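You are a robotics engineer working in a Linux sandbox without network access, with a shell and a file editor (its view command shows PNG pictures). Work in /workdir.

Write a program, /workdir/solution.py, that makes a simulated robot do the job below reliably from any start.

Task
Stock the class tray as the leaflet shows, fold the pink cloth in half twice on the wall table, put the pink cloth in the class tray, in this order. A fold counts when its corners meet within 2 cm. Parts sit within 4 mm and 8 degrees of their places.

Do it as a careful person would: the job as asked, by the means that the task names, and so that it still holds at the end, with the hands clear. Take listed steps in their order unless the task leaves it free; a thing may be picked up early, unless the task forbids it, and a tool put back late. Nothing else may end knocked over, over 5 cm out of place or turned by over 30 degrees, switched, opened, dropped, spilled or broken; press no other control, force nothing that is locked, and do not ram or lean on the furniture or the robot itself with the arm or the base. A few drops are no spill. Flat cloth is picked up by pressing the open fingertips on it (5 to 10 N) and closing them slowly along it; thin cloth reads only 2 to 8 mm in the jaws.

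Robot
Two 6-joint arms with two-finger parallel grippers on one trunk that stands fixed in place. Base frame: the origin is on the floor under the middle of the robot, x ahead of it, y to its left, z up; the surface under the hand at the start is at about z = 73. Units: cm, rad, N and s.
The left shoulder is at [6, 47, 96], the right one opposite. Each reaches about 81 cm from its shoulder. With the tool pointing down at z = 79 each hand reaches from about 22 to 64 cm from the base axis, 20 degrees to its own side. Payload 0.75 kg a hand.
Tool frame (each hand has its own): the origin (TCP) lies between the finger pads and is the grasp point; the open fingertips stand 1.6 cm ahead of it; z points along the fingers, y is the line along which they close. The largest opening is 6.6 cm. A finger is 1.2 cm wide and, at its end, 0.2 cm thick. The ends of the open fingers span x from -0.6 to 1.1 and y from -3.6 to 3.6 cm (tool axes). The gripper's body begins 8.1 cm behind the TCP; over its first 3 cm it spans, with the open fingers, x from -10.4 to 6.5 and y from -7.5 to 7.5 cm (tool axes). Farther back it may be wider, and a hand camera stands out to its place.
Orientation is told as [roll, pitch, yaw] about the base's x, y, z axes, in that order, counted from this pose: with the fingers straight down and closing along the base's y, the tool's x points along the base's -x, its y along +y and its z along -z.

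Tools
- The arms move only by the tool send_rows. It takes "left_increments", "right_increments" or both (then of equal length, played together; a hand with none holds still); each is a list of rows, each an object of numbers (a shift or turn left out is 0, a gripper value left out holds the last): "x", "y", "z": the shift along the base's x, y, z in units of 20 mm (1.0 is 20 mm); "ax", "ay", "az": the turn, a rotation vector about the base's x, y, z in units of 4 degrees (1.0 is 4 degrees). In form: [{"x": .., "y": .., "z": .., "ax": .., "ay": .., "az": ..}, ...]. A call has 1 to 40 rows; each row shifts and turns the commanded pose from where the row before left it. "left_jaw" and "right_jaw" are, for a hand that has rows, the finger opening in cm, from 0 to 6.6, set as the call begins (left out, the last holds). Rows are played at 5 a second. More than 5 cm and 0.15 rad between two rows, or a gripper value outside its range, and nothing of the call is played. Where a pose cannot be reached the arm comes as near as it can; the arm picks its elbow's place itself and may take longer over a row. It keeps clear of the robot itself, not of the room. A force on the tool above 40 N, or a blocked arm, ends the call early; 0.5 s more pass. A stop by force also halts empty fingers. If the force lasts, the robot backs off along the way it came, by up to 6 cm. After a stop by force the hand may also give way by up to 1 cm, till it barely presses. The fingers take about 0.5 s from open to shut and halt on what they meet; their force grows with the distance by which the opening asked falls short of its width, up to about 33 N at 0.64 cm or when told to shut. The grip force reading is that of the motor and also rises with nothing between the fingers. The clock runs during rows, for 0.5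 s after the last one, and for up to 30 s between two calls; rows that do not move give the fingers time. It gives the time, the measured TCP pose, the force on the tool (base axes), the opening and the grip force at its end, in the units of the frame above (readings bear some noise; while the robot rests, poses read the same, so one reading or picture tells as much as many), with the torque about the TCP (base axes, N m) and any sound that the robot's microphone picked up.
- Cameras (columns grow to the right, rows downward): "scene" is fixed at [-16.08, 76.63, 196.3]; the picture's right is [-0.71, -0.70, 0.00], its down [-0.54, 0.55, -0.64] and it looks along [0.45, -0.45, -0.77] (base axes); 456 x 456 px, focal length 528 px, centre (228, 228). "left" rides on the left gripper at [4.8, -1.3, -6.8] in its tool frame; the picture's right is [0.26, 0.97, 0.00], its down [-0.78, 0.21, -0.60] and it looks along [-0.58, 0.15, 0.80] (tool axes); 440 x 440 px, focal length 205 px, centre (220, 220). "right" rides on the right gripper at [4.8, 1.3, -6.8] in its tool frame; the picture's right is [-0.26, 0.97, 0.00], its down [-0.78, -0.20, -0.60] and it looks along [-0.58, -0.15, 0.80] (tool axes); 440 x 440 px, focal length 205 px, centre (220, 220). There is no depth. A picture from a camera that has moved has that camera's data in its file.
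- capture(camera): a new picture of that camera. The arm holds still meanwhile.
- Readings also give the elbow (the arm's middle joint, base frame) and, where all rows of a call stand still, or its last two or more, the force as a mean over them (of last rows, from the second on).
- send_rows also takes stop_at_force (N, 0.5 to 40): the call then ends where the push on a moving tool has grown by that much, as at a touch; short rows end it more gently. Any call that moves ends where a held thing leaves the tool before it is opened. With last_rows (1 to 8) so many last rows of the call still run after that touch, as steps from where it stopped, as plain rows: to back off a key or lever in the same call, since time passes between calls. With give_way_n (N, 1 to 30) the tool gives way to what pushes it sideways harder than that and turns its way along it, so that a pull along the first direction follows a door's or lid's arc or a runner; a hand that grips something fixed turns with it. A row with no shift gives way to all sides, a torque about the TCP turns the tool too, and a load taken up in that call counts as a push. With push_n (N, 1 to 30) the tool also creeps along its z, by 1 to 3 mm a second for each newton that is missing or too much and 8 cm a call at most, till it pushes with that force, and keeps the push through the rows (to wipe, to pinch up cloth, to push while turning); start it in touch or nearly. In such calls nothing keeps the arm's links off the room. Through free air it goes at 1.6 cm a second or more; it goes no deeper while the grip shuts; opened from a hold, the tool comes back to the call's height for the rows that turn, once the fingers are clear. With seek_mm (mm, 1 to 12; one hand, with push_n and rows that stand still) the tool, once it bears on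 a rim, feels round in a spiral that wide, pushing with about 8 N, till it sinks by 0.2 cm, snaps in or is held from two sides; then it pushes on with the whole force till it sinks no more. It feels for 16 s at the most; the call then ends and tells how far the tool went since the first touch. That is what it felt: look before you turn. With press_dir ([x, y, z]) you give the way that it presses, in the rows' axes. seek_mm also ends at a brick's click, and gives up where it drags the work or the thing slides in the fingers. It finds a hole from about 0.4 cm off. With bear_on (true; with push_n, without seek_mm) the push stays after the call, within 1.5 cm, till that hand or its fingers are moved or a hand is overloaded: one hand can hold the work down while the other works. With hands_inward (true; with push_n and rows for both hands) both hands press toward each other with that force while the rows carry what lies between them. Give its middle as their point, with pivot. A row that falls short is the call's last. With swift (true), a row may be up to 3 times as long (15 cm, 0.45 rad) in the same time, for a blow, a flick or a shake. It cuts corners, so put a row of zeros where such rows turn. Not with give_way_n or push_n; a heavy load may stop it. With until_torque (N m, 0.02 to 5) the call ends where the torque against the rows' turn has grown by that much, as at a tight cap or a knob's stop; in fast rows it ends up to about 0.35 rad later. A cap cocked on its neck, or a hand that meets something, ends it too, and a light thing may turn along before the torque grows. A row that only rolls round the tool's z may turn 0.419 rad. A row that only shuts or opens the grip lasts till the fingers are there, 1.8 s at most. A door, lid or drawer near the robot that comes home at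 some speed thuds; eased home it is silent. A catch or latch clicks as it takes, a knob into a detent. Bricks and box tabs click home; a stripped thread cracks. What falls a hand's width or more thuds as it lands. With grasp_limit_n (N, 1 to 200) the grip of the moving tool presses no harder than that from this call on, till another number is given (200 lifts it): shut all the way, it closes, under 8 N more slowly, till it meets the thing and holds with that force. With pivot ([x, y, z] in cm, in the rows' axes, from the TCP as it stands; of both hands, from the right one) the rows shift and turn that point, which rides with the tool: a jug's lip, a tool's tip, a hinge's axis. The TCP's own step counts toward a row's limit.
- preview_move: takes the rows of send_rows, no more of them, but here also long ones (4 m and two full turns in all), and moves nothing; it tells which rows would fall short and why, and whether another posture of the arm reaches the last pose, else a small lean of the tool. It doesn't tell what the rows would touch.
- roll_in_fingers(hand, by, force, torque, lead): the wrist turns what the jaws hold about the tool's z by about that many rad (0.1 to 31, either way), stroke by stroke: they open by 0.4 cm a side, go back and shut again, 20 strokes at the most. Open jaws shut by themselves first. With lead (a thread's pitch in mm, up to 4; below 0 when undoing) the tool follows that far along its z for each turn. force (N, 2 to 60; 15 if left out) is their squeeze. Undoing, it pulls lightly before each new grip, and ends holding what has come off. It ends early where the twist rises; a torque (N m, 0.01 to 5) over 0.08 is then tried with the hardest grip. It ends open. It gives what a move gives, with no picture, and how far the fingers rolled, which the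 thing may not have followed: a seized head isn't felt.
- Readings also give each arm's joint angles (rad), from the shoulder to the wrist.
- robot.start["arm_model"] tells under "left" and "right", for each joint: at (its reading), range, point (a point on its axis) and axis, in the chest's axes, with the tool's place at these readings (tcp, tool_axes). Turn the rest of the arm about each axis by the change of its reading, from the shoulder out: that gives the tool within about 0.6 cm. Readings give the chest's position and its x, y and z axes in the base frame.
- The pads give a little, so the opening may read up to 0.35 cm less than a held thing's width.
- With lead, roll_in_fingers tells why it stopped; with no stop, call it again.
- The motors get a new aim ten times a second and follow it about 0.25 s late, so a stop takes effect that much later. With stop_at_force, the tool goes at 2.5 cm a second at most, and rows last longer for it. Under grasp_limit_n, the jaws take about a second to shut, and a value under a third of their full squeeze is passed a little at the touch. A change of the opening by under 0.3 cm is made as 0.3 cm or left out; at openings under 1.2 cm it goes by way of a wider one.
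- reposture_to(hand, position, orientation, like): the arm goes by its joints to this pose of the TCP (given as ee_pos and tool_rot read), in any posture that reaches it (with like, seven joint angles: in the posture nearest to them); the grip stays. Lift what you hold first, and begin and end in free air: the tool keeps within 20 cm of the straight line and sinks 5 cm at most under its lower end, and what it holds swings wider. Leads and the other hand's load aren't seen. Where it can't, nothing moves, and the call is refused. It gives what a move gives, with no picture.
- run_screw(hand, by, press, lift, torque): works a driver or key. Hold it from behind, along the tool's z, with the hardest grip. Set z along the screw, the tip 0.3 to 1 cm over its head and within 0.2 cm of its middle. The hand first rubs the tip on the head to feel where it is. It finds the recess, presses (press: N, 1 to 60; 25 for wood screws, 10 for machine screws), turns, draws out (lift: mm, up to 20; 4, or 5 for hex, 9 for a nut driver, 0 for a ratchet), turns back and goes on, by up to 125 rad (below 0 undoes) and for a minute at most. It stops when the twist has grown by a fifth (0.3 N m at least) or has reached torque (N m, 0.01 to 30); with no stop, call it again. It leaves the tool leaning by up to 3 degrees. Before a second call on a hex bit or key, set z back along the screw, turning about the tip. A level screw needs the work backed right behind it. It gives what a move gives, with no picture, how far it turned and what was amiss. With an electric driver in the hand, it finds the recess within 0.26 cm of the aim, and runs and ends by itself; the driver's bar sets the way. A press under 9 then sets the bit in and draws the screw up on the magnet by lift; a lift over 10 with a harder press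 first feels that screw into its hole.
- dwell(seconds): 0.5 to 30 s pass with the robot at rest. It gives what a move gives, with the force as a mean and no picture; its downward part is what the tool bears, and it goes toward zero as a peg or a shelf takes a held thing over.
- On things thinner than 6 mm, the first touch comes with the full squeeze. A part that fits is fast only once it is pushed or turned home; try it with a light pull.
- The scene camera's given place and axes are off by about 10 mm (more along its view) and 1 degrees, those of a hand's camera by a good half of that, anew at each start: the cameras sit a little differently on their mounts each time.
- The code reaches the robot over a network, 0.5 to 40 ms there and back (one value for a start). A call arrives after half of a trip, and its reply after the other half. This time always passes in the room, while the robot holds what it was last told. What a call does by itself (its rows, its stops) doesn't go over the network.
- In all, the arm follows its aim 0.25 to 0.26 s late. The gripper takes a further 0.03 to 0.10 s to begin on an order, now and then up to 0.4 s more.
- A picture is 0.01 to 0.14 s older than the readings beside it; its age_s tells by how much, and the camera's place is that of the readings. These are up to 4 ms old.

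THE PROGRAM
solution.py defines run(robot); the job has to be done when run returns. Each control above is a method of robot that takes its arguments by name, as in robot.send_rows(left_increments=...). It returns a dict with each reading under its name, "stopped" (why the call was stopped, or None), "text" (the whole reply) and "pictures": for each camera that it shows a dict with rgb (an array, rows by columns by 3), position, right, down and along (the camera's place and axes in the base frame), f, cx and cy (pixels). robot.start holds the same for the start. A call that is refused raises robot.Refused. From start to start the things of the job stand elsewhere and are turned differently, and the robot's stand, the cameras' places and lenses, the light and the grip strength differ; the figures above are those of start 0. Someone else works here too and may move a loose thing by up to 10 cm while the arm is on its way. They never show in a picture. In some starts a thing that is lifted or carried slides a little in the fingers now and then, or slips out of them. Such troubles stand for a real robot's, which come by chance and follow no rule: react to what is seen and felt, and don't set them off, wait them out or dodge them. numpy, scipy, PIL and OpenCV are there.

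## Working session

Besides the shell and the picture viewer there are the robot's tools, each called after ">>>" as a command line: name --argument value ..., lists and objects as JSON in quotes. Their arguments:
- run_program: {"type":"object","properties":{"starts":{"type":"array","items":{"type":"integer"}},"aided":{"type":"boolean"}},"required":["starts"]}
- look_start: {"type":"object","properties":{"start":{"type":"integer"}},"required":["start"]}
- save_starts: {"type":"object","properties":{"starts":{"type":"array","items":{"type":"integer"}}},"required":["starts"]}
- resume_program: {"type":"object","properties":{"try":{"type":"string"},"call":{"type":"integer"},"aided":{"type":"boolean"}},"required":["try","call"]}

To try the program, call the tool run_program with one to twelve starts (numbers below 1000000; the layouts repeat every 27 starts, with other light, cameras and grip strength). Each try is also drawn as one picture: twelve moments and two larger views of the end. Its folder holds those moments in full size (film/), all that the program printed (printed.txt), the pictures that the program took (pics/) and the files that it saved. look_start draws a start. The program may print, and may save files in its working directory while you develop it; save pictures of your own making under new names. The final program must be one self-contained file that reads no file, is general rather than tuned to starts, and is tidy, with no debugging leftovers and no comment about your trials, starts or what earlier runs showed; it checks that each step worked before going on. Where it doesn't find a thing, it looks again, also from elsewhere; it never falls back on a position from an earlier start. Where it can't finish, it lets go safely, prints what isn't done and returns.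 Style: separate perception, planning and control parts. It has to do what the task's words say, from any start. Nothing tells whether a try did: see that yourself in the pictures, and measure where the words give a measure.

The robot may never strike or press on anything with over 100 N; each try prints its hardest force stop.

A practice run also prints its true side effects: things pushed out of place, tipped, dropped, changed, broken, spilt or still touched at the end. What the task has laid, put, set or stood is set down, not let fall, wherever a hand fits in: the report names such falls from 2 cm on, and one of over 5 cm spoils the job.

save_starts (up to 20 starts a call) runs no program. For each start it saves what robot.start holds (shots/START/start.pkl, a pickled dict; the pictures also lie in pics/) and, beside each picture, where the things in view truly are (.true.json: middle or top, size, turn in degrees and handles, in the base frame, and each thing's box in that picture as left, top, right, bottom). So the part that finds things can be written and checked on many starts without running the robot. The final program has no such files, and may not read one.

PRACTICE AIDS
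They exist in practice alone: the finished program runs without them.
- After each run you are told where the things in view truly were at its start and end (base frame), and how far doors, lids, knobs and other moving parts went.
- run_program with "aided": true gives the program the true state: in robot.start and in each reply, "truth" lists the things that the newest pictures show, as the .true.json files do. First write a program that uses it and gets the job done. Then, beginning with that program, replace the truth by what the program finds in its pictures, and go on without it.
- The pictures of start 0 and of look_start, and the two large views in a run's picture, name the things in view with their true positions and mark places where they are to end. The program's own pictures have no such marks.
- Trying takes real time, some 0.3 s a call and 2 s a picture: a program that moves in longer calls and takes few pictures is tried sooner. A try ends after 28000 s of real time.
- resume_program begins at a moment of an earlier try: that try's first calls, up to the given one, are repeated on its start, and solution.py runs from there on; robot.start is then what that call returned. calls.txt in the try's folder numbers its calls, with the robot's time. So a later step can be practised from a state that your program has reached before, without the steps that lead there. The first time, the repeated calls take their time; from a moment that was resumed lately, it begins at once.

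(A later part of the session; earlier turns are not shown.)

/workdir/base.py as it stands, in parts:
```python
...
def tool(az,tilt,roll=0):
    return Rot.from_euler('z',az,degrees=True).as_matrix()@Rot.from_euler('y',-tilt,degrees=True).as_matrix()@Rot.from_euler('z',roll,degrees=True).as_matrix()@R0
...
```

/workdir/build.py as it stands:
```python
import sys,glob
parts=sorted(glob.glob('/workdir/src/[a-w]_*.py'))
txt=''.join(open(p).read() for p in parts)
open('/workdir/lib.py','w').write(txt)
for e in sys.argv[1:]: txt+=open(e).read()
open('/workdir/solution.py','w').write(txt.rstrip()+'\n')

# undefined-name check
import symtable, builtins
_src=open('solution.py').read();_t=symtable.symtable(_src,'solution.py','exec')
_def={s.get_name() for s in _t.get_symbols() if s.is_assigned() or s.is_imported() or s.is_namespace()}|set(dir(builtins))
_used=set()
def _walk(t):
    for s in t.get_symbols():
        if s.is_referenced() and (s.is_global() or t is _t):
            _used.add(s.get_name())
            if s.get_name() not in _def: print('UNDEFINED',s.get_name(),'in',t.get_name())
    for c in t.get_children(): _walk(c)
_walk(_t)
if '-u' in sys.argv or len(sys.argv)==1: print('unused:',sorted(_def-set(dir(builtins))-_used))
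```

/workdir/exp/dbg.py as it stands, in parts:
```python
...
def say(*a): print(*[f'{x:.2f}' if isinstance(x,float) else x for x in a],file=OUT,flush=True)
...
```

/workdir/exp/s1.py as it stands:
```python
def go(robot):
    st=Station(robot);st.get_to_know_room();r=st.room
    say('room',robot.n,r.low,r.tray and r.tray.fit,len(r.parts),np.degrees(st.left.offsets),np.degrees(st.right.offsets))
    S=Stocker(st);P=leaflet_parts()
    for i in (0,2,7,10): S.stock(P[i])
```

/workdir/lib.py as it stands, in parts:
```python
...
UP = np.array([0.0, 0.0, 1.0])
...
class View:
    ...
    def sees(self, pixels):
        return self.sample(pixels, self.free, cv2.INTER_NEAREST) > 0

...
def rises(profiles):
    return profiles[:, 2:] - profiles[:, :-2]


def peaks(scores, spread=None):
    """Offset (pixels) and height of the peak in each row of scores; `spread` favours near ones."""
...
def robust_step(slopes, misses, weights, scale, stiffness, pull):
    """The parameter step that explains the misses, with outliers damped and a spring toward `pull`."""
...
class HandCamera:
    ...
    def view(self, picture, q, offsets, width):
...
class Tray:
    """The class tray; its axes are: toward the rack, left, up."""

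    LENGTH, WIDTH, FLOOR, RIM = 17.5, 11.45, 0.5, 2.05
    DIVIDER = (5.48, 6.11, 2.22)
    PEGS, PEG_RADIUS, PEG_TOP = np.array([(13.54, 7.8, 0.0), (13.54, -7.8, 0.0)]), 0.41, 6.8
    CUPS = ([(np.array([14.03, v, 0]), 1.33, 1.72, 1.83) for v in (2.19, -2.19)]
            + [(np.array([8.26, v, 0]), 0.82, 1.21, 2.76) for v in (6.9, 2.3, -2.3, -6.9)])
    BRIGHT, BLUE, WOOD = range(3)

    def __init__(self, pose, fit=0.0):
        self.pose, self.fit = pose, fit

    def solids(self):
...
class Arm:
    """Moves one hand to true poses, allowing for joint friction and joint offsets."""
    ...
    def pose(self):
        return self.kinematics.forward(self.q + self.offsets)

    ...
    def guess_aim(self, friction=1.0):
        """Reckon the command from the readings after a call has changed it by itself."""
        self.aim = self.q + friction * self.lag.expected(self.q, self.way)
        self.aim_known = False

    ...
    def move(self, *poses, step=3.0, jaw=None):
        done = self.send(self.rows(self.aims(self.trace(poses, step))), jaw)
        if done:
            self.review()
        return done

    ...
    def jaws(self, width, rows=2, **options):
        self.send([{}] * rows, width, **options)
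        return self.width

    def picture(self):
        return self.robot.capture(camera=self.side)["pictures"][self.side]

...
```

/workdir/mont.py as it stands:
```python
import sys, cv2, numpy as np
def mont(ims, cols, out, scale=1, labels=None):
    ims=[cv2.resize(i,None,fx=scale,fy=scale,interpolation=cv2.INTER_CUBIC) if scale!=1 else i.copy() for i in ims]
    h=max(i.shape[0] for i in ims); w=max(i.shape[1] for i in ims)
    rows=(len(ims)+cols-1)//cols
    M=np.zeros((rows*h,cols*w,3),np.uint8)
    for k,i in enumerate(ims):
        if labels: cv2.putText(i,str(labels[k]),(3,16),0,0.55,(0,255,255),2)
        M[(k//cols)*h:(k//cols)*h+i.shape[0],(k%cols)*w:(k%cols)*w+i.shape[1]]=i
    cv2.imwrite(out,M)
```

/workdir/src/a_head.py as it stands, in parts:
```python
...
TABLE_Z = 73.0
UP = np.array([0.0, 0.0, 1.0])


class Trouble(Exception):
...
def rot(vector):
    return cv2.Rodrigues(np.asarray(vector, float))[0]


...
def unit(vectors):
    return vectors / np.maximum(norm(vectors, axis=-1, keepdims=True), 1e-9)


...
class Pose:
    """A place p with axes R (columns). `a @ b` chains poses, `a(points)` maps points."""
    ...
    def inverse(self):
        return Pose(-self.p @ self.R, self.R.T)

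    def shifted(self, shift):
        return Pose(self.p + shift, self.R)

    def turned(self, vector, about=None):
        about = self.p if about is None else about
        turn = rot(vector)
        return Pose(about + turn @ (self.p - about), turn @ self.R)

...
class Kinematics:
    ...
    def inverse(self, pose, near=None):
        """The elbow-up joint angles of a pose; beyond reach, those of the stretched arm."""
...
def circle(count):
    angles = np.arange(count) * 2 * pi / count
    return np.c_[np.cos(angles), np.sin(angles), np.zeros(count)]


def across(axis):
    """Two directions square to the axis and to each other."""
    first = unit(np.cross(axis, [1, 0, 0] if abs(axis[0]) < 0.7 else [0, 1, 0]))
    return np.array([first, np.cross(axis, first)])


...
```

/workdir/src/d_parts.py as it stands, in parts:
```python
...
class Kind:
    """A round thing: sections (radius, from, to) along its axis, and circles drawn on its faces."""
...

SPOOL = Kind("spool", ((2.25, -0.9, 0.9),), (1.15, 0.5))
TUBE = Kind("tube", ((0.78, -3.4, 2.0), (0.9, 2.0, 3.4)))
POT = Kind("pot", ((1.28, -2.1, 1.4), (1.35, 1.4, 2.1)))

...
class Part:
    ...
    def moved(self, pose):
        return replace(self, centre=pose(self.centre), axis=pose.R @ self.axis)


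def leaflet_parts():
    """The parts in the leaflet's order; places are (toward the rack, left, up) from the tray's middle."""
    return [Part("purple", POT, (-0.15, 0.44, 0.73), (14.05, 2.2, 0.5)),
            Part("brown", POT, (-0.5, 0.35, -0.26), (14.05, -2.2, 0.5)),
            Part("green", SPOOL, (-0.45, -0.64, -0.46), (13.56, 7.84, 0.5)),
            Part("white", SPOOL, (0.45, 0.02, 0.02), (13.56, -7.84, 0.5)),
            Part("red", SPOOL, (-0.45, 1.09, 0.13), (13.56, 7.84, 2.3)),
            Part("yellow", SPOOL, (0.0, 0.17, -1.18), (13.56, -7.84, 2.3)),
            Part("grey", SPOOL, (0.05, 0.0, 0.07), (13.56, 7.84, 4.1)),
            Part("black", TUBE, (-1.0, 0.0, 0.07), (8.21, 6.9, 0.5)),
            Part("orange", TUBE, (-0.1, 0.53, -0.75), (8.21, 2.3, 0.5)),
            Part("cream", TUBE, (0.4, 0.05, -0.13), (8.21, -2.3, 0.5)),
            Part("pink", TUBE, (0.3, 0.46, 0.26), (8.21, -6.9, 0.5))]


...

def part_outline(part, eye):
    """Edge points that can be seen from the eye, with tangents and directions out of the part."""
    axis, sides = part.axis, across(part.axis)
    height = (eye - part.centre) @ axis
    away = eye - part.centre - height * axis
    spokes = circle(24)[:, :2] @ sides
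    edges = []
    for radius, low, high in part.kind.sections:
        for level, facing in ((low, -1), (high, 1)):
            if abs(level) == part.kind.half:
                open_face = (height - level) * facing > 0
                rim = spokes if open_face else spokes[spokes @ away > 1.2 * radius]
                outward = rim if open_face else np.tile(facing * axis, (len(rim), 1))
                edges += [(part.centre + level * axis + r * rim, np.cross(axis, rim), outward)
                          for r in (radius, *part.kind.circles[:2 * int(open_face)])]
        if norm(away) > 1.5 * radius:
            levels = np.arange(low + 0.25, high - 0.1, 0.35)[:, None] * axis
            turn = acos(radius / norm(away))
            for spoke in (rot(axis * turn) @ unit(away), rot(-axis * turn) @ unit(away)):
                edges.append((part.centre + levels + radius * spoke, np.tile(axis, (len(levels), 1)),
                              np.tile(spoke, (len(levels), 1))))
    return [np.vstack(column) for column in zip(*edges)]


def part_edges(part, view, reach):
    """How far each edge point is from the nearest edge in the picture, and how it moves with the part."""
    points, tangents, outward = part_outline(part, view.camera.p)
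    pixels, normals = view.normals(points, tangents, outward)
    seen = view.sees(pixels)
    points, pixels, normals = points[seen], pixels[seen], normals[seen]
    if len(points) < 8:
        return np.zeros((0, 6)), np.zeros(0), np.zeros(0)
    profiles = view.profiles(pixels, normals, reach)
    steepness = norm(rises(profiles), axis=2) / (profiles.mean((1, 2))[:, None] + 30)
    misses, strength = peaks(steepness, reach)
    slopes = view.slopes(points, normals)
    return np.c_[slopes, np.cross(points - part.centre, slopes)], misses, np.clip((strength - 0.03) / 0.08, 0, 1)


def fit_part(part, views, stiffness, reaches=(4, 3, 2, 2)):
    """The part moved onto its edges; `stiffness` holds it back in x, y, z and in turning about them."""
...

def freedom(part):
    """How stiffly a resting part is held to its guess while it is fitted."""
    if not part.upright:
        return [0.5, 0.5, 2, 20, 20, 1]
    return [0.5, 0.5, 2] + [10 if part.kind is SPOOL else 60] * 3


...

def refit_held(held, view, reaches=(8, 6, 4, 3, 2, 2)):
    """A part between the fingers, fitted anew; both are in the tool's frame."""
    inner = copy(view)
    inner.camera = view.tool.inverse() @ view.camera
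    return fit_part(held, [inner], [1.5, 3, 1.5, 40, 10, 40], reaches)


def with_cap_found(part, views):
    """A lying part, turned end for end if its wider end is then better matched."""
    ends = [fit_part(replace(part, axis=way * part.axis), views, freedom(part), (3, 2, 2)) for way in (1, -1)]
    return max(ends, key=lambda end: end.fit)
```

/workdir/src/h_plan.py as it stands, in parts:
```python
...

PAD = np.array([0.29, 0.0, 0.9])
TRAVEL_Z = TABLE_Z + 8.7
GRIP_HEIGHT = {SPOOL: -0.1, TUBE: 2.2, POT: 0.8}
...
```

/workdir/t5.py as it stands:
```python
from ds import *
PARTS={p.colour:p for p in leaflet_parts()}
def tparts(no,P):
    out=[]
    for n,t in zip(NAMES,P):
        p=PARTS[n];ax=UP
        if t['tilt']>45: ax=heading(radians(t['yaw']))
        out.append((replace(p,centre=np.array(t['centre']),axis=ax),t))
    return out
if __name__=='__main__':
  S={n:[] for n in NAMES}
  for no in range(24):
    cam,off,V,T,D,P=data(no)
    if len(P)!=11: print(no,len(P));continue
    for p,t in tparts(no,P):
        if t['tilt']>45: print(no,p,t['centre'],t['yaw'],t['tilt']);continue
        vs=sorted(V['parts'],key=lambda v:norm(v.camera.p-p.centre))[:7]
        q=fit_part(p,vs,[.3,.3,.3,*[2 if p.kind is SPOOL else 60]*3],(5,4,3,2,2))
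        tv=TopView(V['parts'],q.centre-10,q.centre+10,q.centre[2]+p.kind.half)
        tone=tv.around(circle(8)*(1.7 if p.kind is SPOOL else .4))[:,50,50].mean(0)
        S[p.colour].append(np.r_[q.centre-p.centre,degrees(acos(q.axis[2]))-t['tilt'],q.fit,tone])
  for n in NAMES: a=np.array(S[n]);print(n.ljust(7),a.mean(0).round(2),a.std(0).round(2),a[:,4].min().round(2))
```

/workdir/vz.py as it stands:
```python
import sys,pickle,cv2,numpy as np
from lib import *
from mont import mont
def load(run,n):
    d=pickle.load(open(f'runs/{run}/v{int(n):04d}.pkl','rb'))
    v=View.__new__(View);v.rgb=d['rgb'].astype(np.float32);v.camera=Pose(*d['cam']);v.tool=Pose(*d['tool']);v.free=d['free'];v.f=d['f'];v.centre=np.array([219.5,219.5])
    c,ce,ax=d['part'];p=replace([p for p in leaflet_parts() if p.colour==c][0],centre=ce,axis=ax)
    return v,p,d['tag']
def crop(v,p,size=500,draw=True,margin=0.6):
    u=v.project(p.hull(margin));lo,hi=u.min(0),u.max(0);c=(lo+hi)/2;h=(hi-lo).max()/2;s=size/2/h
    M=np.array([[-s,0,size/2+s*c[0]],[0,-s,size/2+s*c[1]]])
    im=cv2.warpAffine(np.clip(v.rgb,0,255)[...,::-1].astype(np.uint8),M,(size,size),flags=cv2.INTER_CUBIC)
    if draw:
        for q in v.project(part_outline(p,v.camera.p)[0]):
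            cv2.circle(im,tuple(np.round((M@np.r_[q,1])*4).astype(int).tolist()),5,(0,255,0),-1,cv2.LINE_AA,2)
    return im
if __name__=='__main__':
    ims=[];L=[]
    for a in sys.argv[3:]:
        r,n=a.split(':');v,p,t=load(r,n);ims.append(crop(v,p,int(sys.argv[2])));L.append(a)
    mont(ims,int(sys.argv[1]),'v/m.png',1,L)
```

View /workdir/v/m.png

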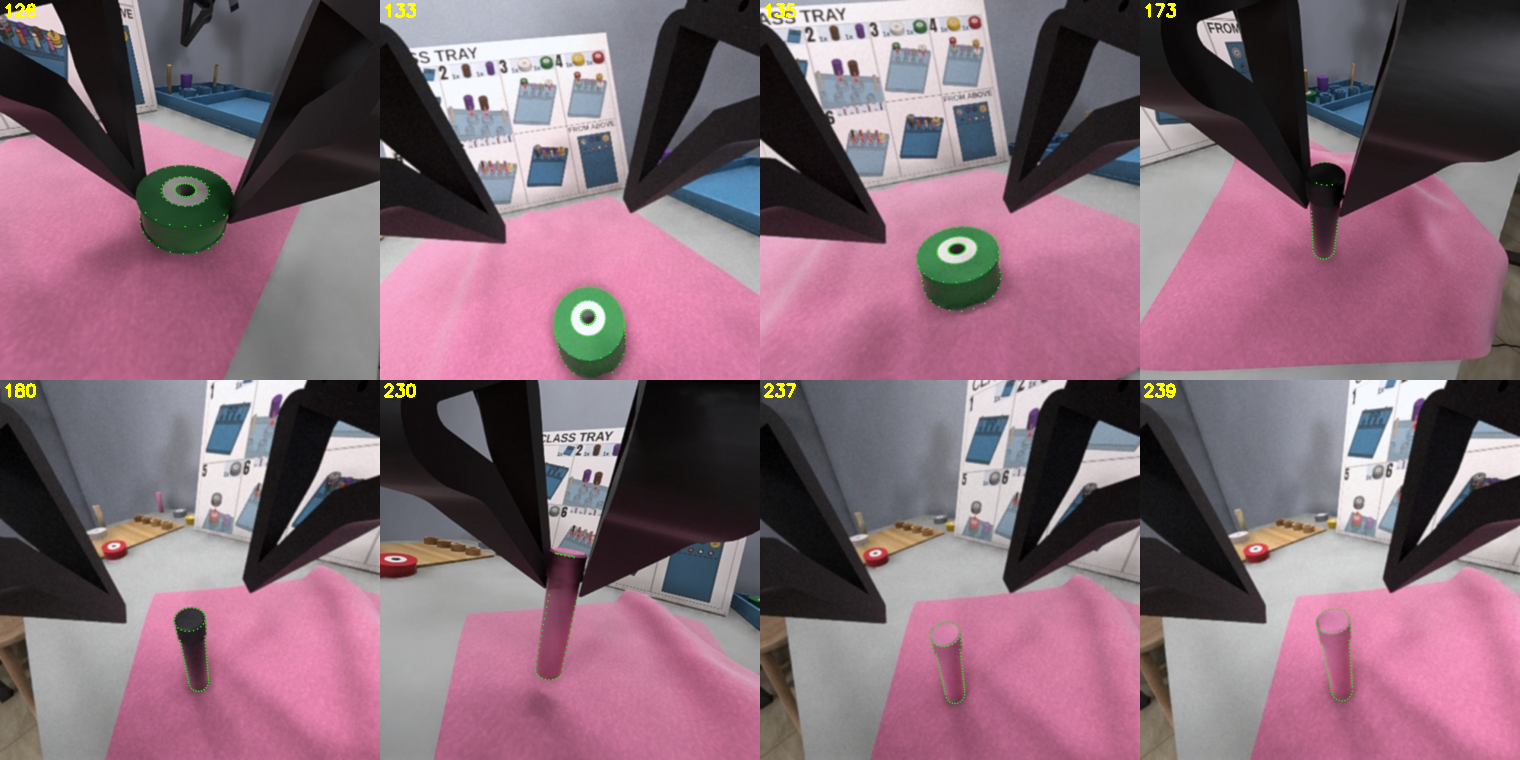

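```bash
cd /workdir && sed -n 40,48p runs/047_start3/out.txt | cut -c1-150; ls runs/047_start3/film; grep -E "^(135|136|137|138|139|140|145) " runs/047_start3/calls.txt; python - <<'EOF'
import cv2,glob
from mont import mont
F=sorted(glob.glob('runs/047_start3/film/*.png'))
ims=[cv2.resize(cv2.imread('runs/047_start3/d0140.jpg'),(500,500))]+[cv2.resize(cv2.imread(f),(500,500)) for f in F[5:7]]
mont(ims,3,'v/m.png',1,['140']+[f[-12:] for f in F[5:7]])
EOF
```

```text
  at [-0.05  0.08  0.05]
  width 4.42 21.30
insert green spool cost 6.4 lean 35 az 70 open 5.3
  140 held [ 65.9  -23.68  82.75] fit 0.72 [-0.04 -0.02  0.07] 1.17 [ 0.46 -0.02  1.21] true-est [-0.5   0.08 -0.15] 0
  miss [-0.1  -0.01  1.93] tilt [-0.37 -0.15] tray 0.80
  145 held [ 65.68 -23.64  82.02] fit 0.71 [-0.01 -0.    0.03] 0.23 [ 0.45 -0.02  1.24] true-est [-0.58  0.04 -0.22] 1
  miss [-0.33  0.04  1.09] tilt [ 0.95 -0.11] tray 0.88
  150 held [ 65.95 -23.82  80.98] fit 0.70 [ 0.02  0.01 -0.03] 0.21 [ 0.47 -0.    1.2 ] true-est [-0.55  0.02 -0.18] 0
  miss [-0.06 -0.17  0.07] tilt [0.19 0.3 ] tray 0.90
00_0s.png
01_18s.png
02_45s.png
03_62s.png
04_81s.png
05_106s.png
06_124s.png
07_164s.png
08_194s.png
09_237s.png
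10_306s.png
11_355s.png
135 160.6 s capture
136 162.0 s send_rows
137 163.5 s send_rows
138 164.9 s send_rows
139 170.2 s send_rows
140 170.2 s capture
145 174.1 s capture
```

View /workdir/v/m.png

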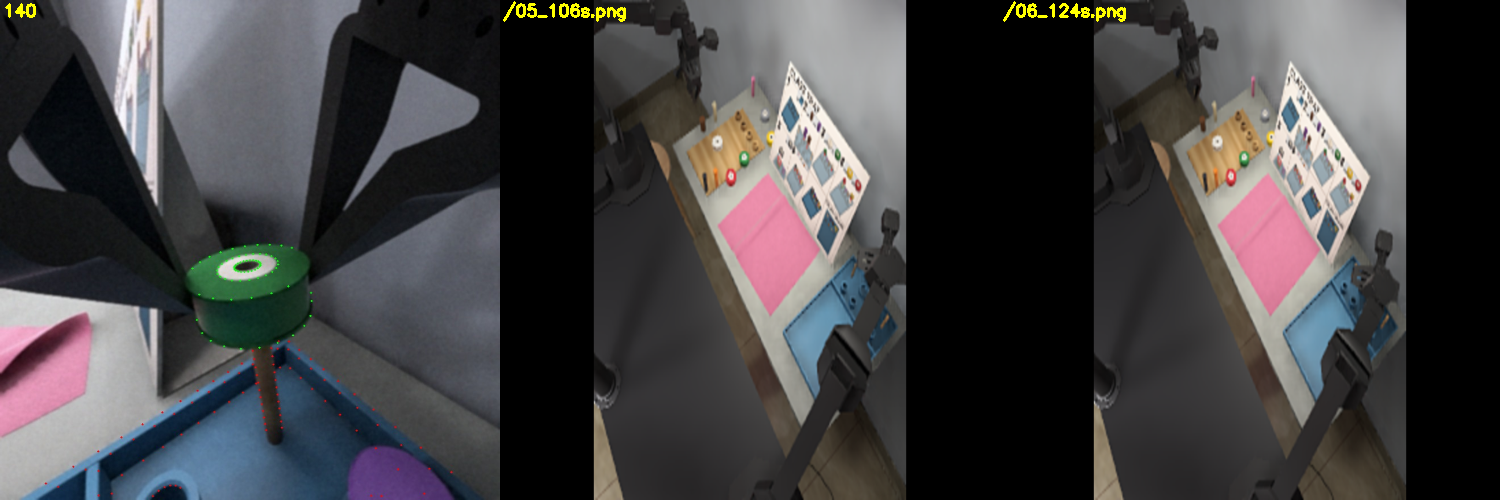

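```bash
cd /workdir && cat t10.py ds.py; cat runs/047_start12/out.txt | head -3; cat t6.py
```

```text
from t5 import *
import time
KL,KR=Kinematics('left'),Kinematics('right')
def desc(K,m):
    if m.pose is None or m.cost==np.inf: return 'NONE'
    z=m.pose.R[:,2];return f"{m.cost:.1f} lean{degrees(acos(-z[2])):.0f} az{degrees(bearing(z)):.0f} o{m.opening:.1f}"
for no in (map(int,sys.argv[1:]) if sys.argv[1:] else range(24)):
    cam,off,V,T,D,P=data(no);views=V['parts']+V['cloth']
    g=lambda n,k:([t for d in D for t in d['truth'] if t['name']==n and k in t]+[{k:[0,0,0]}])[0]
    lo,hi=find_table(views);room=Room(lo,hi,find_board(views,lo,hi),find_leaflet(views,lo,hi))
    tt=g('class tray','centre');room.tray=Tray(Pose([*tt['centre'][:2],73],rot_z(radians(tt['yaw']+90))))
    M={k:likely_places(views,k,lo+[0,60,0],hi,(73,73.6)) for k in(SPOOL,TUBE,POT)}
    for p in leaflet_parts():
        f=find_part(p,M[p.kind],views)
        if f is None: print('lost',p);continue
        room.parts[p.colour]=f if f.upright else with_cap_found(f,nearest_views(views,f.centre,3))
    spot=np.array([max(39,np.array(g('pink cloth','corners')['corners'])[:,0].min()+4),0,73.15]);t0=time.time();line=[];worst=0
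    for p in leaflet_parts():
        if p.colour not in room.parts: continue
        f=room.parts[p.colour];m=plan_carry(KL,room,f,relay_goals(f,spot))
        if m.cost>3: line.append(f"L {f.colour}{'' if f.upright else '(L)'} {f.centre[:2].round(0)} {desc(KL,m)}")
        f=relay_goals(f,spot)[0][1];room.parts[p.colour]=f
        m=plan_carry(KR,room,f,[(0,room.seated(f))],release_heights(f))
        if m.cost<np.inf:
            r=plan_release(KR,room,f.moved(m.pose.inverse()),[(0,room.seated(f))],release_heights(f));h=(r.pose(f.moved(m.pose.inverse()).centre)-room.seated(f).centre)[2]
        if m.cost>4 or len(sys.argv)>1: line.append(f"R {f.colour} {desc(KR,m)}"+(f" -> {desc(KR,r)} h{h:.1f}" if m.cost<np.inf else ''))
        del room.parts[p.colour];room.stocked.append(p)
    print(no,f'{time.time()-t0:.0f}s',' | '.join(line))
from prep import *
NAMES='green white red yellow grey black orange cream pink purple brown'.split()
def data(no):
    cam,off,V,T,D=load('045' if no<12 else '046',no)
    P=[t for t in T if t['name'] in('ribbon spool','stamen tube','tint pot')]
    return cam,off,V,T,D,P
if __name__=='__main__':
    rows=[]
    for no in range(0,24,2):
        cam,off,V,T,D,P=data(no);row=[]
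        if len(P)!=11: print(no,len(P));continue
        for t in P:
            c=np.array(t['centre']);pts=c+np.array([[x,y,z] for x in(-2,2) for y in(-2,2) for z in(-1,3)])
            ok=[v for v in V['parts'] if v.sees(v.project(pts)).all()] or V['parts']
            v=min(ok,key=lambda v:norm(v.camera.p-c));u=v.project(c[None])[0];s=205*4.2/norm(v.camera.p-c)
            g=np.stack(np.meshgrid(np.linspace(s,-s,116),np.linspace(s,-s,116)),-1)+u
            row.append(np.clip(v.sample(g,method=cv2.INTER_CUBIC),0,255)[...,::-1].astype(np.uint8))
        rows.append(np.hstack(row))
    cv2.imwrite('v/m.png',np.vstack(rows))
room 61 [ 27.  -50.4  73. ] 0.94 11 [ 0.67 -0.43  0.06 -0.38  0.43 -1.7 ] [-0.43 -0.35  0.29  0.31  1.48 -1.76]
TROUBLE purple pot no hand can get at the purple pot
Traceback (most recent call last):
from t5 import *
import time
bad=0
for no in (map(int,sys.argv[1:]) if sys.argv[1:] else range(24)):
    cam,off,V,T,D,P=data(no);t0=time.time()
    tb=[t for d in D for t in d['truth'] if t['name']=='wall table'][0]['top']
    lo,hi=(tb[0]-24,tb[1]+10),(tb[0]+24,tb[1]+51);views=V['parts']+V['cloth']
    M={k:likely_places(views,k,lo,hi,(73,73.6)) for k in(SPOOL,TUBE,POT)};line=[]
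    for p,t in tparts(no,P):
        R=[]
        for g in guesses(p,M[p.kind]):
            vs=nearest_views(views,g.centre)
            if not vs: continue
            q=fit_part(g,vs,STANDING_FREEDOM[p.kind] if g.upright else LYING_FREEDOM)
            R.append((g.fit,q.fit*surface_likeness(q,vs),norm(q.centre-p.centre)<1.3 and q.upright==p.upright,q))
        good=[r for r in R if r[2]];oth=[r for r in R if not r[2]];k=lambda r:.5*r[0]+r[1]
        a=max(good,key=k,default=(0,0));b=max(oth,key=k,default=(0,0))
        if k(a)-k(b)<.25: line.append(f"{p.colour}{'' if p.upright else '(L)'} {a[0]:.2f}+{a[1]:.2f} vs {b[0]:.2f}+{b[1]:.2f}"+(f" {'S' if b[3].upright else 'L'}{(b[3].centre-p.centre).round(0)}" if len(b)>2 else ''))
        bad+=k(a)<=k(b)
    print(no,f'{time.time()-t0:.1f}s',' | '.join(line))
print(bad)
```

```bash
cd /workdir && python - <<'EOF'
s=open('src/d_parts.py').read()
s=s.replace('''SPOOL = Kind("spool", ((2.25, -0.9, 0.9),), (1.15, 0.5))
TUBE = Kind("tube", ((0.78, -3.4, 2.0), (0.9, 2.0, 3.4)))
POT = Kind("pot", ((1.28, -2.1, 1.4), (1.35, 1.4, 2.1)))''','''SPOOL = Kind("spool", ((2.25, -0.9, 0.9),), (1.09, 0.465))
TUBE = Kind("tube", ((0.78, -3.4, 2.0), (0.885, 2.0, 3.4)))
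POT = Kind("pot", ((1.25, -2.1, 0.85), (1.35, 0.85, 2.1)))''')
s=s.replace('(14.05, 2.2,','(14.03, 2.19,').replace('(14.05, -2.2,','(14.03, -2.19,').replace('13.56, 7.84','13.54, 7.8').replace('13.56, -7.84','13.54, -7.8').replace('(8.21,','(8.26,')
a=s.index('def part_outline');b=s.index('def freedom')
s=s[:a]+'''def part_outline(part, eye):
    """Edge points seen from the eye: tangents, directions out of the part, and how they move if its body swells."""
    axis, sides = part.axis, across(part.axis)
    height = (eye - part.centre) @ axis
    away = eye - part.centre - height * axis
    spokes = circle(24)[:, :2] @ sides
    edges = []
    for radius, low, high in part.kind.sections:
        clear = radius < part.kind.radius
        for level, facing in ((low, -1), (high, 1)):
            if abs(level) == part.kind.half:
                open_face = (height - level) * facing > 0
                rim = spokes if open_face else spokes[spokes @ away > 1.2 * radius]
                outward = rim if open_face else np.tile(facing * axis, (len(rim), 1))
                edges += [(part.centre + level * axis + r * rim, np.cross(axis, rim), outward, clear * rim)
                          for r in (radius, *part.kind.circles[:2 * int(open_face)])]
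        if norm(away) > 1.5 * radius:
            levels = np.arange(low + 0.25, high - 0.1, 0.35)[:, None] * axis
            for turn in np.array([1, -1]) * acos(radius / norm(away)):
                side = np.tile(rot(axis * turn) @ unit(away), (len(levels), 1))
                edges.append((part.centre + levels + radius * side, np.tile(axis, (len(levels), 1)), side, clear * side))
    return [np.vstack(column) for column in zip(*edges)]


def part_edges(part, swell, view, reach):
    """How far each edge point is from the nearest edge in the picture, and how it moves with the part."""
    points, tangents, outward, swelling = part_outline(part, view.camera.p)
    points = points + swell * swelling
    pixels, normals = view.normals(points, tangents, outward)
    seen = view.sees(pixels)
    if seen.sum() < 8:
        return np.zeros((0, 7)), np.zeros(0), np.zeros(0)
    points, pixels, normals, swelling = points[seen], pixels[seen], normals[seen], swelling[seen]
    profiles = view.profiles(pixels, normals, reach)
    steepness = norm(rises(profiles), axis=2) / (profiles.mean((1, 2))[:, None] + 30)
    misses, strength = peaks(steepness, reach)
    slopes = view.slopes(points, normals)
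    return (np.c_[slopes, np.cross(points - part.centre, slopes), (slopes * swelling).sum(1)], misses,
            np.clip((strength - 0.03) / 0.08, 0, 1))


def fit_part(part, views, stiffness, reaches=(4, 3, 2, 2)):
    """The part moved onto its edges; `stiffness` holds it back in x, y, z and in turning about them.

    The clear body of a tube or pot looks thinner or thicker with the light, so its width is fitted too.
    """
    start, total = part, np.zeros(7)
    for reach in reaches:
        slopes, misses, weights = (np.concatenate(c) for c in zip(*[part_edges(part, total[6], v, reach) for v in views]))
        if len(misses) < 12:
            return replace(start, fit=0.0)
        step = robust_step(slopes, misses, weights / len(views), reach / 4, [*stiffness, 12 * reach], -total)
        total += step
        part = replace(start, centre=start.centre + total[:3], axis=rot(total[3:6]) @ start.axis)
    return replace(part, fit=np.mean(weights * np.exp(-0.5 * ((misses - slopes @ step) / 0.8) ** 2)))


'''+s[b:]
a=s.index('def refit_held');b=s.index('def with_cap_found')
s=s[:a]+'''def refit_held(held, view):
    """A part between the fingers, fitted anew; both are in the tool's frame. It may have slid or turned."""
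    inner = copy(view)
    inner.camera = view.tool.inverse() @ view.camera
    best = fit_part(held, [inner], [5, 5, 5, 60, 60, 60], (3, 2, 2))
    if best.fit < max(0.55, held.fit - 0.12):
        starts = [held.moved(Pose([0, 0, 0]).turned([0, turn, 0], PAD).shifted(slide * held.axis))
                  for turn in (-0.3, -0.15, 0, 0.15, 0.3) for slide in (0, -0.5, -1.0)]
        slid = max((fit_part(start, [inner], [1.5, 5, 1.5, 40, 10, 40], (6, 4, 3, 2, 2)) for start in starts),
                   key=lambda part: part.fit)
        if slid.fit > best.fit + 0.1:
            return slid
    return best


'''+s[b:]
open('src/d_parts.py','w').write(s)
s=open('src/h_plan.py').read()
s=s.replace('PAD = np.array([0.29, 0.0, 0.9])\n','')
open('src/h_plan.py','w').write(s)
s=open('src/a_head.py').read()
s=s.replace('UP = np.array([0.0, 0.0, 1.0])\n','UP = np.array([0.0, 0.0, 1.0])\nPAD = np.array([0.29, 0.0, 0.9])  # the middle of the finger pads in the tool\'s frame\n')
open('src/a_head.py','w').write(s)
EOF
python build.py exp/dbg.py exp/s1.py; cat > t15.py <<'EOF'
import glob,re
from vz import *
np.set_printoptions(precision=2,suppress=True,linewidth=170)
for s in (0,3,4):
    log={int(l.split()[0]):l for l in open(f'runs/047_start{s}/out.txt') if re.match(r'\s+\d+ ',l)};held=None
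    for f in sorted(glob.glob(f'runs/047_start{s}/v*.pkl')):
        r,n=re.findall(r'runs/(.*)/v(\d+)',f)[0];v,p,t=load(r,n)
        te=np.array(list(map(float,re.findall(r'true-est \[(.*?)\]',log[int(n)])[0].split())));true=p.centre+te
        if t=='sight': q=fit_part(p,[v],freedom(p),(4,3,2,2));held=None
        elif t=='held':
            held=refit_held(held or p.moved(v.tool.inverse()),v);q=held.moved(v.tool)
        else: q=fit_part(p,[v],freedom(p),(4,3,2,2))
        if p.kind is not SPOOL: print(s,n,t,p.colour,'old',te,'new',true-q.centre,f'{q.fit:.2f}',held.centre if t=='held' else '')
EOF
python t15.py
```

```text
0 0065 sight purple old [-0.04  0.11  0.24] new [-0.04  0.11  0.23] 0.70 
0 0067 sight purple old [-0.08  0.13  0.21] new [-0.07  0.14  0.2 ] 0.75 
0 0075 held purple old [-0.18  0.33  0.37] new [-0.15  0.3   0.35] 0.75 [0.52 0.05 1.62]
0 0082 sight purple old [-0.17 -0.04  0.43] new [-0.14 -0.01  0.39] 0.74 
0 0084 sight purple old [-0.24 -0.05  0.41] new [-0.2  -0.02  0.37] 0.81 
0 0091 held purple old [-0.04 -0.08 -0.01] new [-0.04 -0.08 -0.01] 0.89 [ 0.63 -0.03  1.54]
0 0096 held purple old [-0.08 -0.07  0.03] new [-0.05 -0.06  0.02] 0.81 [ 0.68 -0.07  1.48]
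0 0101 held purple old [ 0.45  0.26 -0.28] new [-0.04 -0.05 -0.01] 0.88 [ 0.67 -0.06  1.49]
0 0105 held purple old [-0.1  -0.07  0.03] new [-0.1  -0.08  0.03] 0.85 [ 0.67 -0.06  1.49]
0 0109 held purple old [-0.11 -0.04  0.06] new [-0.11 -0.04  0.06] 0.84 [ 0.66 -0.07  1.5 ]
0 0113 held purple old [-0.04  0.04 -0.03] new [-0.04  0.02 -0.02] 0.83 [ 0.67 -0.05  1.48]
0 0121 seated purple old [-0.07 -0.04 -0.01] new [-0.03 -0.08  0.05] 0.74 
0 0179 sight black old [-0.14  0.23  0.28] new [-0.06  0.21  0.15] 0.66 
0 0181 sight black old [-0.12  0.22  0.22] new [-0.05  0.2   0.11] 0.68 
0 0191 held black old [-0.06  0.27  0.35] new [-0.04  0.26  0.32] 0.87 [0.55 0.01 3.2 ]
0 0198 sight black old [-0.19 -0.13  0.54] new [-0.11 -0.06  0.4 ] 0.85 
0 0200 sight black old [-0.15 -0.08  0.44] new [-0.09 -0.03  0.34] 0.82 
0 0207 held black old [-0.3  -0.03  0.23] new [-0.32 -0.05  0.24] 0.66 [ 1.   -0.18  3.04]
0 0212 held black old [-0.35 -0.16  0.27] new [-0.27 -0.13  0.21] 0.78 [ 1.03 -0.17  3.  ]
0 0217 held black old [ 0.05 -0.01  0.04] new [-0.25 -0.06  0.14] 0.82 [ 1.03 -0.16  3.  ]
0 0221 held black old [-0.39 -0.09  0.16] new [-0.33 -0.07  0.12] 0.80 [ 1.04 -0.16  2.99]
0 0225 held black old [-0.37 -0.17  0.19] new [-0.31 -0.15  0.15] 0.82 [ 1.04 -0.16  2.98]
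0 0229 held black old [-0.4  -0.09  0.23] new [-0.33 -0.07  0.18] 0.83 [ 1.04 -0.16  2.98]
0 0238 seated black old [-0.19  0.14  0.01] new [ 0.01  0.04 -0.02] 0.61 
0 0240 sight pink old [0.2  0.05 0.02] new [0.19 0.04 0.01] 0.73 
0 0242 sight pink old [0.12 0.07 0.07] new [0.17 0.06 0.03] 0.66 
0 0252 held pink old [0.04 0.17 0.14] new [0.02 0.13 0.13] 0.91 [ 1.61 -0.05  2.53]
0 0259 sight pink old [ 1.15  1.99 -0.87] new [ 0.98  1.73 -0.45] 0.42 
0 0261 sight pink old [ 1.1   1.92 -0.56] new [ 1.04  1.86 -0.48] 0.38 
3 0063 sight purple old [ 0.11 -0.05  0.24] new [ 0.12 -0.06  0.22] 0.67 
3 0065 sight purple old [ 0.05 -0.04  0.29] new [ 0.08 -0.06  0.26] 0.72 
3 0072 held purple old [0.11 0.19 0.26] new [0.13 0.16 0.24] 0.62 [0.16 0.04 1.65]
3 0079 sight purple old [ 0.31 -0.3   0.4 ] new [ 0.34 -0.25  0.35] 0.78 
3 0081 sight purple old [ 0.27 -0.3   0.35] new [ 0.3  -0.26  0.32] 0.82 
3 0087 held purple old [ 0.17 -0.26  0.2 ] new [ 0.2  -0.24  0.18] 0.84 [ 0.47 -0.03  1.61]
3 0090 held purple old [ 0.16 -0.21  0.19] new [ 0.18 -0.19  0.18] 0.78 [ 0.47 -0.09  1.59]
3 0095 held purple old [ 0.2  -0.13  0.09] new [ 0.17 -0.15  0.1 ] 0.76 [ 0.49 -0.09  1.56]
3 0099 held purple old [ 0.22 -0.17  0.08] new [ 0.23 -0.16  0.07] 0.75 [ 0.5  -0.08  1.55]
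3 0103 held purple old [ 0.16 -0.19  0.15] new [ 0.16 -0.19  0.15] 0.78 [ 0.49 -0.08  1.56]
3 0107 held purple old [ 0.33 -0.12  0.03] new [ 0.19 -0.2   0.09] 0.72 [ 0.48 -0.1   1.56]
3 0115 seated purple old [0.45 0.05 0.08] new [ 0.3  -0.1   0.23] 0.72 
3 0162 sight black old [ 0.17 -0.09  0.15] new [ 0.25 -0.11  0.03] 0.78 
3 0164 sight black old [ 0.15 -0.1   0.14] new [ 0.24 -0.12  0.01] 0.80 
3 0173 held black old [0.14 0.16 0.27] new [0.09 0.2  0.32] 0.89 [0.26 0.07 3.28]
3 0180 sight black old [ 0.2  -0.28  0.46] new [ 0.26 -0.2   0.33] 0.80 
3 0182 sight black old [ 0.22 -0.22  0.43] new [ 0.28 -0.15  0.32] 0.77 
3 0189 held black old [ 0.13 -0.21  0.23] new [ 0.11 -0.2   0.23] 0.76 [1.11 0.02 2.59]
3 0191 held black old [ 0.17 -0.03  0.24] new [ 0.04 -0.06  0.32] 0.72 [ 1.05 -0.06  2.69]
3 0196 held black old [-0.04 -0.1   0.36] new [ 0.02 -0.09  0.32] 0.76 [ 1.04 -0.08  2.7 ]
3 0199 held black old [ 0.32 -0.05  0.14] new [-0.02 -0.1   0.26] 0.73 [ 1.04 -0.08  2.7 ]
3 0203 held black old [ 0.84 -0.02 -0.02] new [-0.01 -0.12  0.29] 0.73 [ 1.04 -0.08  2.7 ]
3 0207 held black old [ 1.18  0.01 -0.18] new [-0.04 -0.13  0.25] 0.75 [ 1.03 -0.04  2.69]
3 0216 seated black old [1.65 0.5  0.08] new [1.57 0.54 0.38] 0.37 
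3 0218 sight pink old [ 0.17 -0.09  0.2 ] new [ 0.19 -0.1   0.18] 0.77 
3 0220 sight pink old [-0.01 -0.04  0.29] new [ 0.11 -0.07  0.21] 0.81 
3 0230 held pink old [-0.47 -0.18  0.41] new [-0.52 -0.22  0.43] 0.73 [1.28 0.14 3.4 ]
3 0237 sight pink old [ 0.29 -0.31  0.55] new [ 0.34 -0.24  0.45] 0.48 
3 0239 sight pink old [ 0.35 -0.18  0.33] new [ 0.43 -0.08  0.17] 0.56 
3 0247 held pink old [-0.03 -0.09  0.24] new [-0.11 -0.09  0.27] 0.86 [ 0.87 -0.1   3.16]
3 0249 held pink old [ 0.31 -0.13  0.05] new [-0.08 -0.13  0.28] 0.81 [ 0.92 -0.09  3.09]
3 0254 held pink old [ 0.07 -0.1   0.13] new [-0.11 -0.09  0.25] 0.88 [ 0.92 -0.08  3.09]
3 0258 held pink old [ 0.24 -0.12  0.11] new [-0.07 -0.11  0.31] 0.87 [ 0.91 -0.09  3.11]
3 0262 held pink old [ 0.04 -0.08  0.15] new [-0.12 -0.06  0.26] 0.87 [ 0.9  -0.09  3.12]
3 0266 held pink old [ 0.34 -0.07  0.  ] new [-0.1  -0.08  0.27] 0.85 [ 0.91 -0.09  3.1 ]
3 0274 seated pink old [ 0.3  -0.07  0.06] new [ 0.44 -0.07 -0.01] 0.66 
4 0063 sight purple old [ 0.26 -0.31  0.14] new [ 0.29 -0.3   0.11] 0.80 
4 0065 sight purple old [ 0.24 -0.28  0.05] new [ 0.28 -0.26  0.03] 0.78 
4 0073 held purple old [ 0.32  0.09 -0.12] new [ 0.38  0.07 -0.14] 0.93 [ 0.65 -0.02  1.02]
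4 0080 sight purple old [ 0.21 -0.18  0.3 ] new [ 0.24 -0.12  0.24] 0.76 
4 0082 sight purple old [ 0.18 -0.2   0.24] new [ 0.2  -0.17  0.21] 0.83 
4 0088 held purple old [ 0.02 -0.19  0.14] new [ 0.02 -0.19  0.14] 0.92 [ 0.67 -0.02  1.52]
4 0090 held purple old [ 0.   -0.18  0.1 ] new [-0.   -0.18  0.1 ] 0.80 [ 0.67 -0.07  1.52]
4 0095 held purple old [ 0.2  -0.1   0.01] new [ 0.01 -0.16  0.09] 0.80 [ 0.69 -0.05  1.48]
4 0099 held purple old [ 0.57  0.21 -0.13] new [ 0.08 -0.09  0.12] 0.77 [ 0.71 -0.03  1.46]
4 0103 held purple old [ 0.97  0.2  -0.3 ] new [ 0.05 -0.12  0.05] 0.82 [ 0.7  -0.05  1.47]
4 0107 held purple old [ 1.41  0.28 -0.47] new [ 0.02 -0.14  0.06] 0.82 [ 0.7  -0.05  1.48]
4 0116 seated purple old [ 1.8   4.64 -0.76] new [ 1.77  4.58 -0.54] 0.25 
```

```bash
cd /workdir && cat > exp/j2.py <<'EOF'
def go(robot):
    a=Arm(robot,'right');a.way=np.array([0,1,1,0,-1,0.]);a.guess_aim();p0=a.pose
    def snap(tag):
        im=a.picture()['rgb'];cv2.imwrite(f'x{tag}.jpg',im[::-1,::-1,::-1]);c=[t for t in robot.truth if 'cloth' in t['name']]
        say(tag,a.pose.p-p0.p,a.width,a.force,c and c[0].get('corners'))
    snap('0');a.jaws(0.0,4);snap('1');a.move(p0.shifted(3*UP),step=1.2);snap('2');a.move(p0.shifted(7*UP),step=1.2);snap('3')
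    a.move(p0.shifted([0,-8,7]),step=2);snap('4')
EOF
python build.py exp/dbg.py exp/j2.py
```

```text
(no output)
```

>>> resume_program --try "047_start3" --call 136 --aided true

```text
start 3: the program ran to its end; ended at 168 s after 9 calls; force stops 0; side effects: class spool0 is still touched; picture: runs/051_start3/film.png
truly, at the start (base frame, cm): class tray middle [51.9, -31.5, 76.4], turned -90.0 degrees; ribbon spool middle [51.1, 30.3, 74.5], turned -39.0 degrees; ribbon spool middle [44.3, 42.1, 74.5], turned 59.0 degrees; ribbon spool middle [42.8, 28.4, 74.3], turned -56.0 degrees; ribbon spool middle [66.1, 29.9, 73.9], turned 19.0 degrees; ribbon spool middle [69.2, 39.4, 73.9], turned 43.0 degrees; stamen tube middle [31.8, 31.0, 77.0], turned -46.0 degrees; stamen tube middle [36.4, 29.8, 77.0], turned 139.0 degrees; stamen tube middle [48.9, 51.8, 76.4], turned -14.0 degrees; stamen tube middle [69.7, 50.4, 76.4], turned -81.0 degrees; tint pot middle [33.9, 52.8, 75.1], turned 10.0 degrees; tint pot middle [42.3, 52.1, 75.1], turned -87.0 degrees; pink cloth middle [45.5, 3.9, 73.1], its own corners [[30.0, 19.0, 73.1], [33.2, -14.1, 73.1], [60.7, -10.8, 73.1], [57.8, 21.2, 73.1]], 99% lying open; wall table top [51.1, 5.0, 73.0], turned -90.0 degrees; class tray top [46.1, -31.5, 73.5], turned -90.0 degrees; parts board middle [46.7, 38.9, 74.1], turned -90.0 degrees
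truly, at the end (base frame, cm): class tray middle [51.9, -31.4, 76.4], turned -90.0 degrees; ribbon spool middle [37.3, -7.6, 81.7], turned -78.0 degrees; ribbon spool middle [44.3, 42.1, 74.5], turned 59.0 degrees; ribbon spool middle [42.8, 28.4, 74.3], turned -56.0 degrees; ribbon spool middle [66.1, 29.9, 73.9], turned 19.0 degrees; ribbon spool middle [69.2, 39.4, 73.9], turned 43.0 degrees; stamen tube middle [31.8, 31.0, 77.0], turned -46.0 degrees; stamen tube middle [36.4, 29.8, 77.0], turned 139.0 degrees; stamen tube middle [48.9, 51.8, 76.4], turned -14.0 degrees; stamen tube middle [69.7, 50.4, 76.4], turned -81.0 degrees; tint pot middle [66.0, -29.2, 75.9], turned -22.0 degrees; tint pot middle [42.3, 52.1, 75.1], turned -87.0 degrees; pink cloth middle [44.6, 4.3, 73.1], its own corners [[29.9, 20.3, 73.1], [31.1, -12.4, 73.1], [58.8, -11.5, 73.1], [57.8, 21.0, 73.1]], 99% lying open; wall table top [51.1, 5.0, 73.0], turned -90.0 degrees; class tray top [46.2, -31.4, 73.5], turned -90.0 degrees; parts board middle [46.7, 38.9, 74.1], turned -90.0 degrees
```

```bash
cd /workdir && cat runs/051_start3/out.txt; python - <<'EOF'
import cv2,glob
from mont import mont
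F=sorted(glob.glob('runs/051_start3/x*.jpg'))
mont([cv2.resize(cv2.imread(f)[60:330,90:360],(380,380)) for f in F[:4]],4,'v/m.png',1,[f[-6:] for f in F])
EOF
```

```text
0 [0. 0. 0.] 6.60 [ -5.7 -11.8   5. ] [[31.5, -13.1, 73.1], [59.1, -11.2, 73.1], [57.8, 21.0, 73.1], [29.9, 20.4, 73.1]]
1 [0.07 0.14 0.02] 4.42 [ -5.6 -12.    4.6] [[31.5, -13.0, 73.1], [59.1, -11.2, 73.1], [57.8, 21.0, 73.1], [29.9, 20.4, 73.1]]
2 [0.19 0.36 3.21] 4.42 [ 5.2 13.5 -6.8] [[31.0, -11.7, 73.1], [58.8, -11.5, 73.1], [57.7, 21.0, 73.1], [29.9, 20.3, 73.1]]
3 [ 0.08 -0.17  6.79] 4.42 [ 1.   1.6 -5.5] [[31.1, -12.4, 73.1], [58.8, -11.5, 73.1], [57.8, 21.0, 73.1], [29.9, 20.3, 73.1]]
4 [ 0.3  -7.44  7.78] 4.42 [ 4.7 12.1 -4.9] [[31.1, -12.4, 73.1], [58.8, -11.5, 73.1], [57.8, 21.0, 73.1], [29.9, 20.3, 73.1]]
end 9 168.20 28.63 0.49
```

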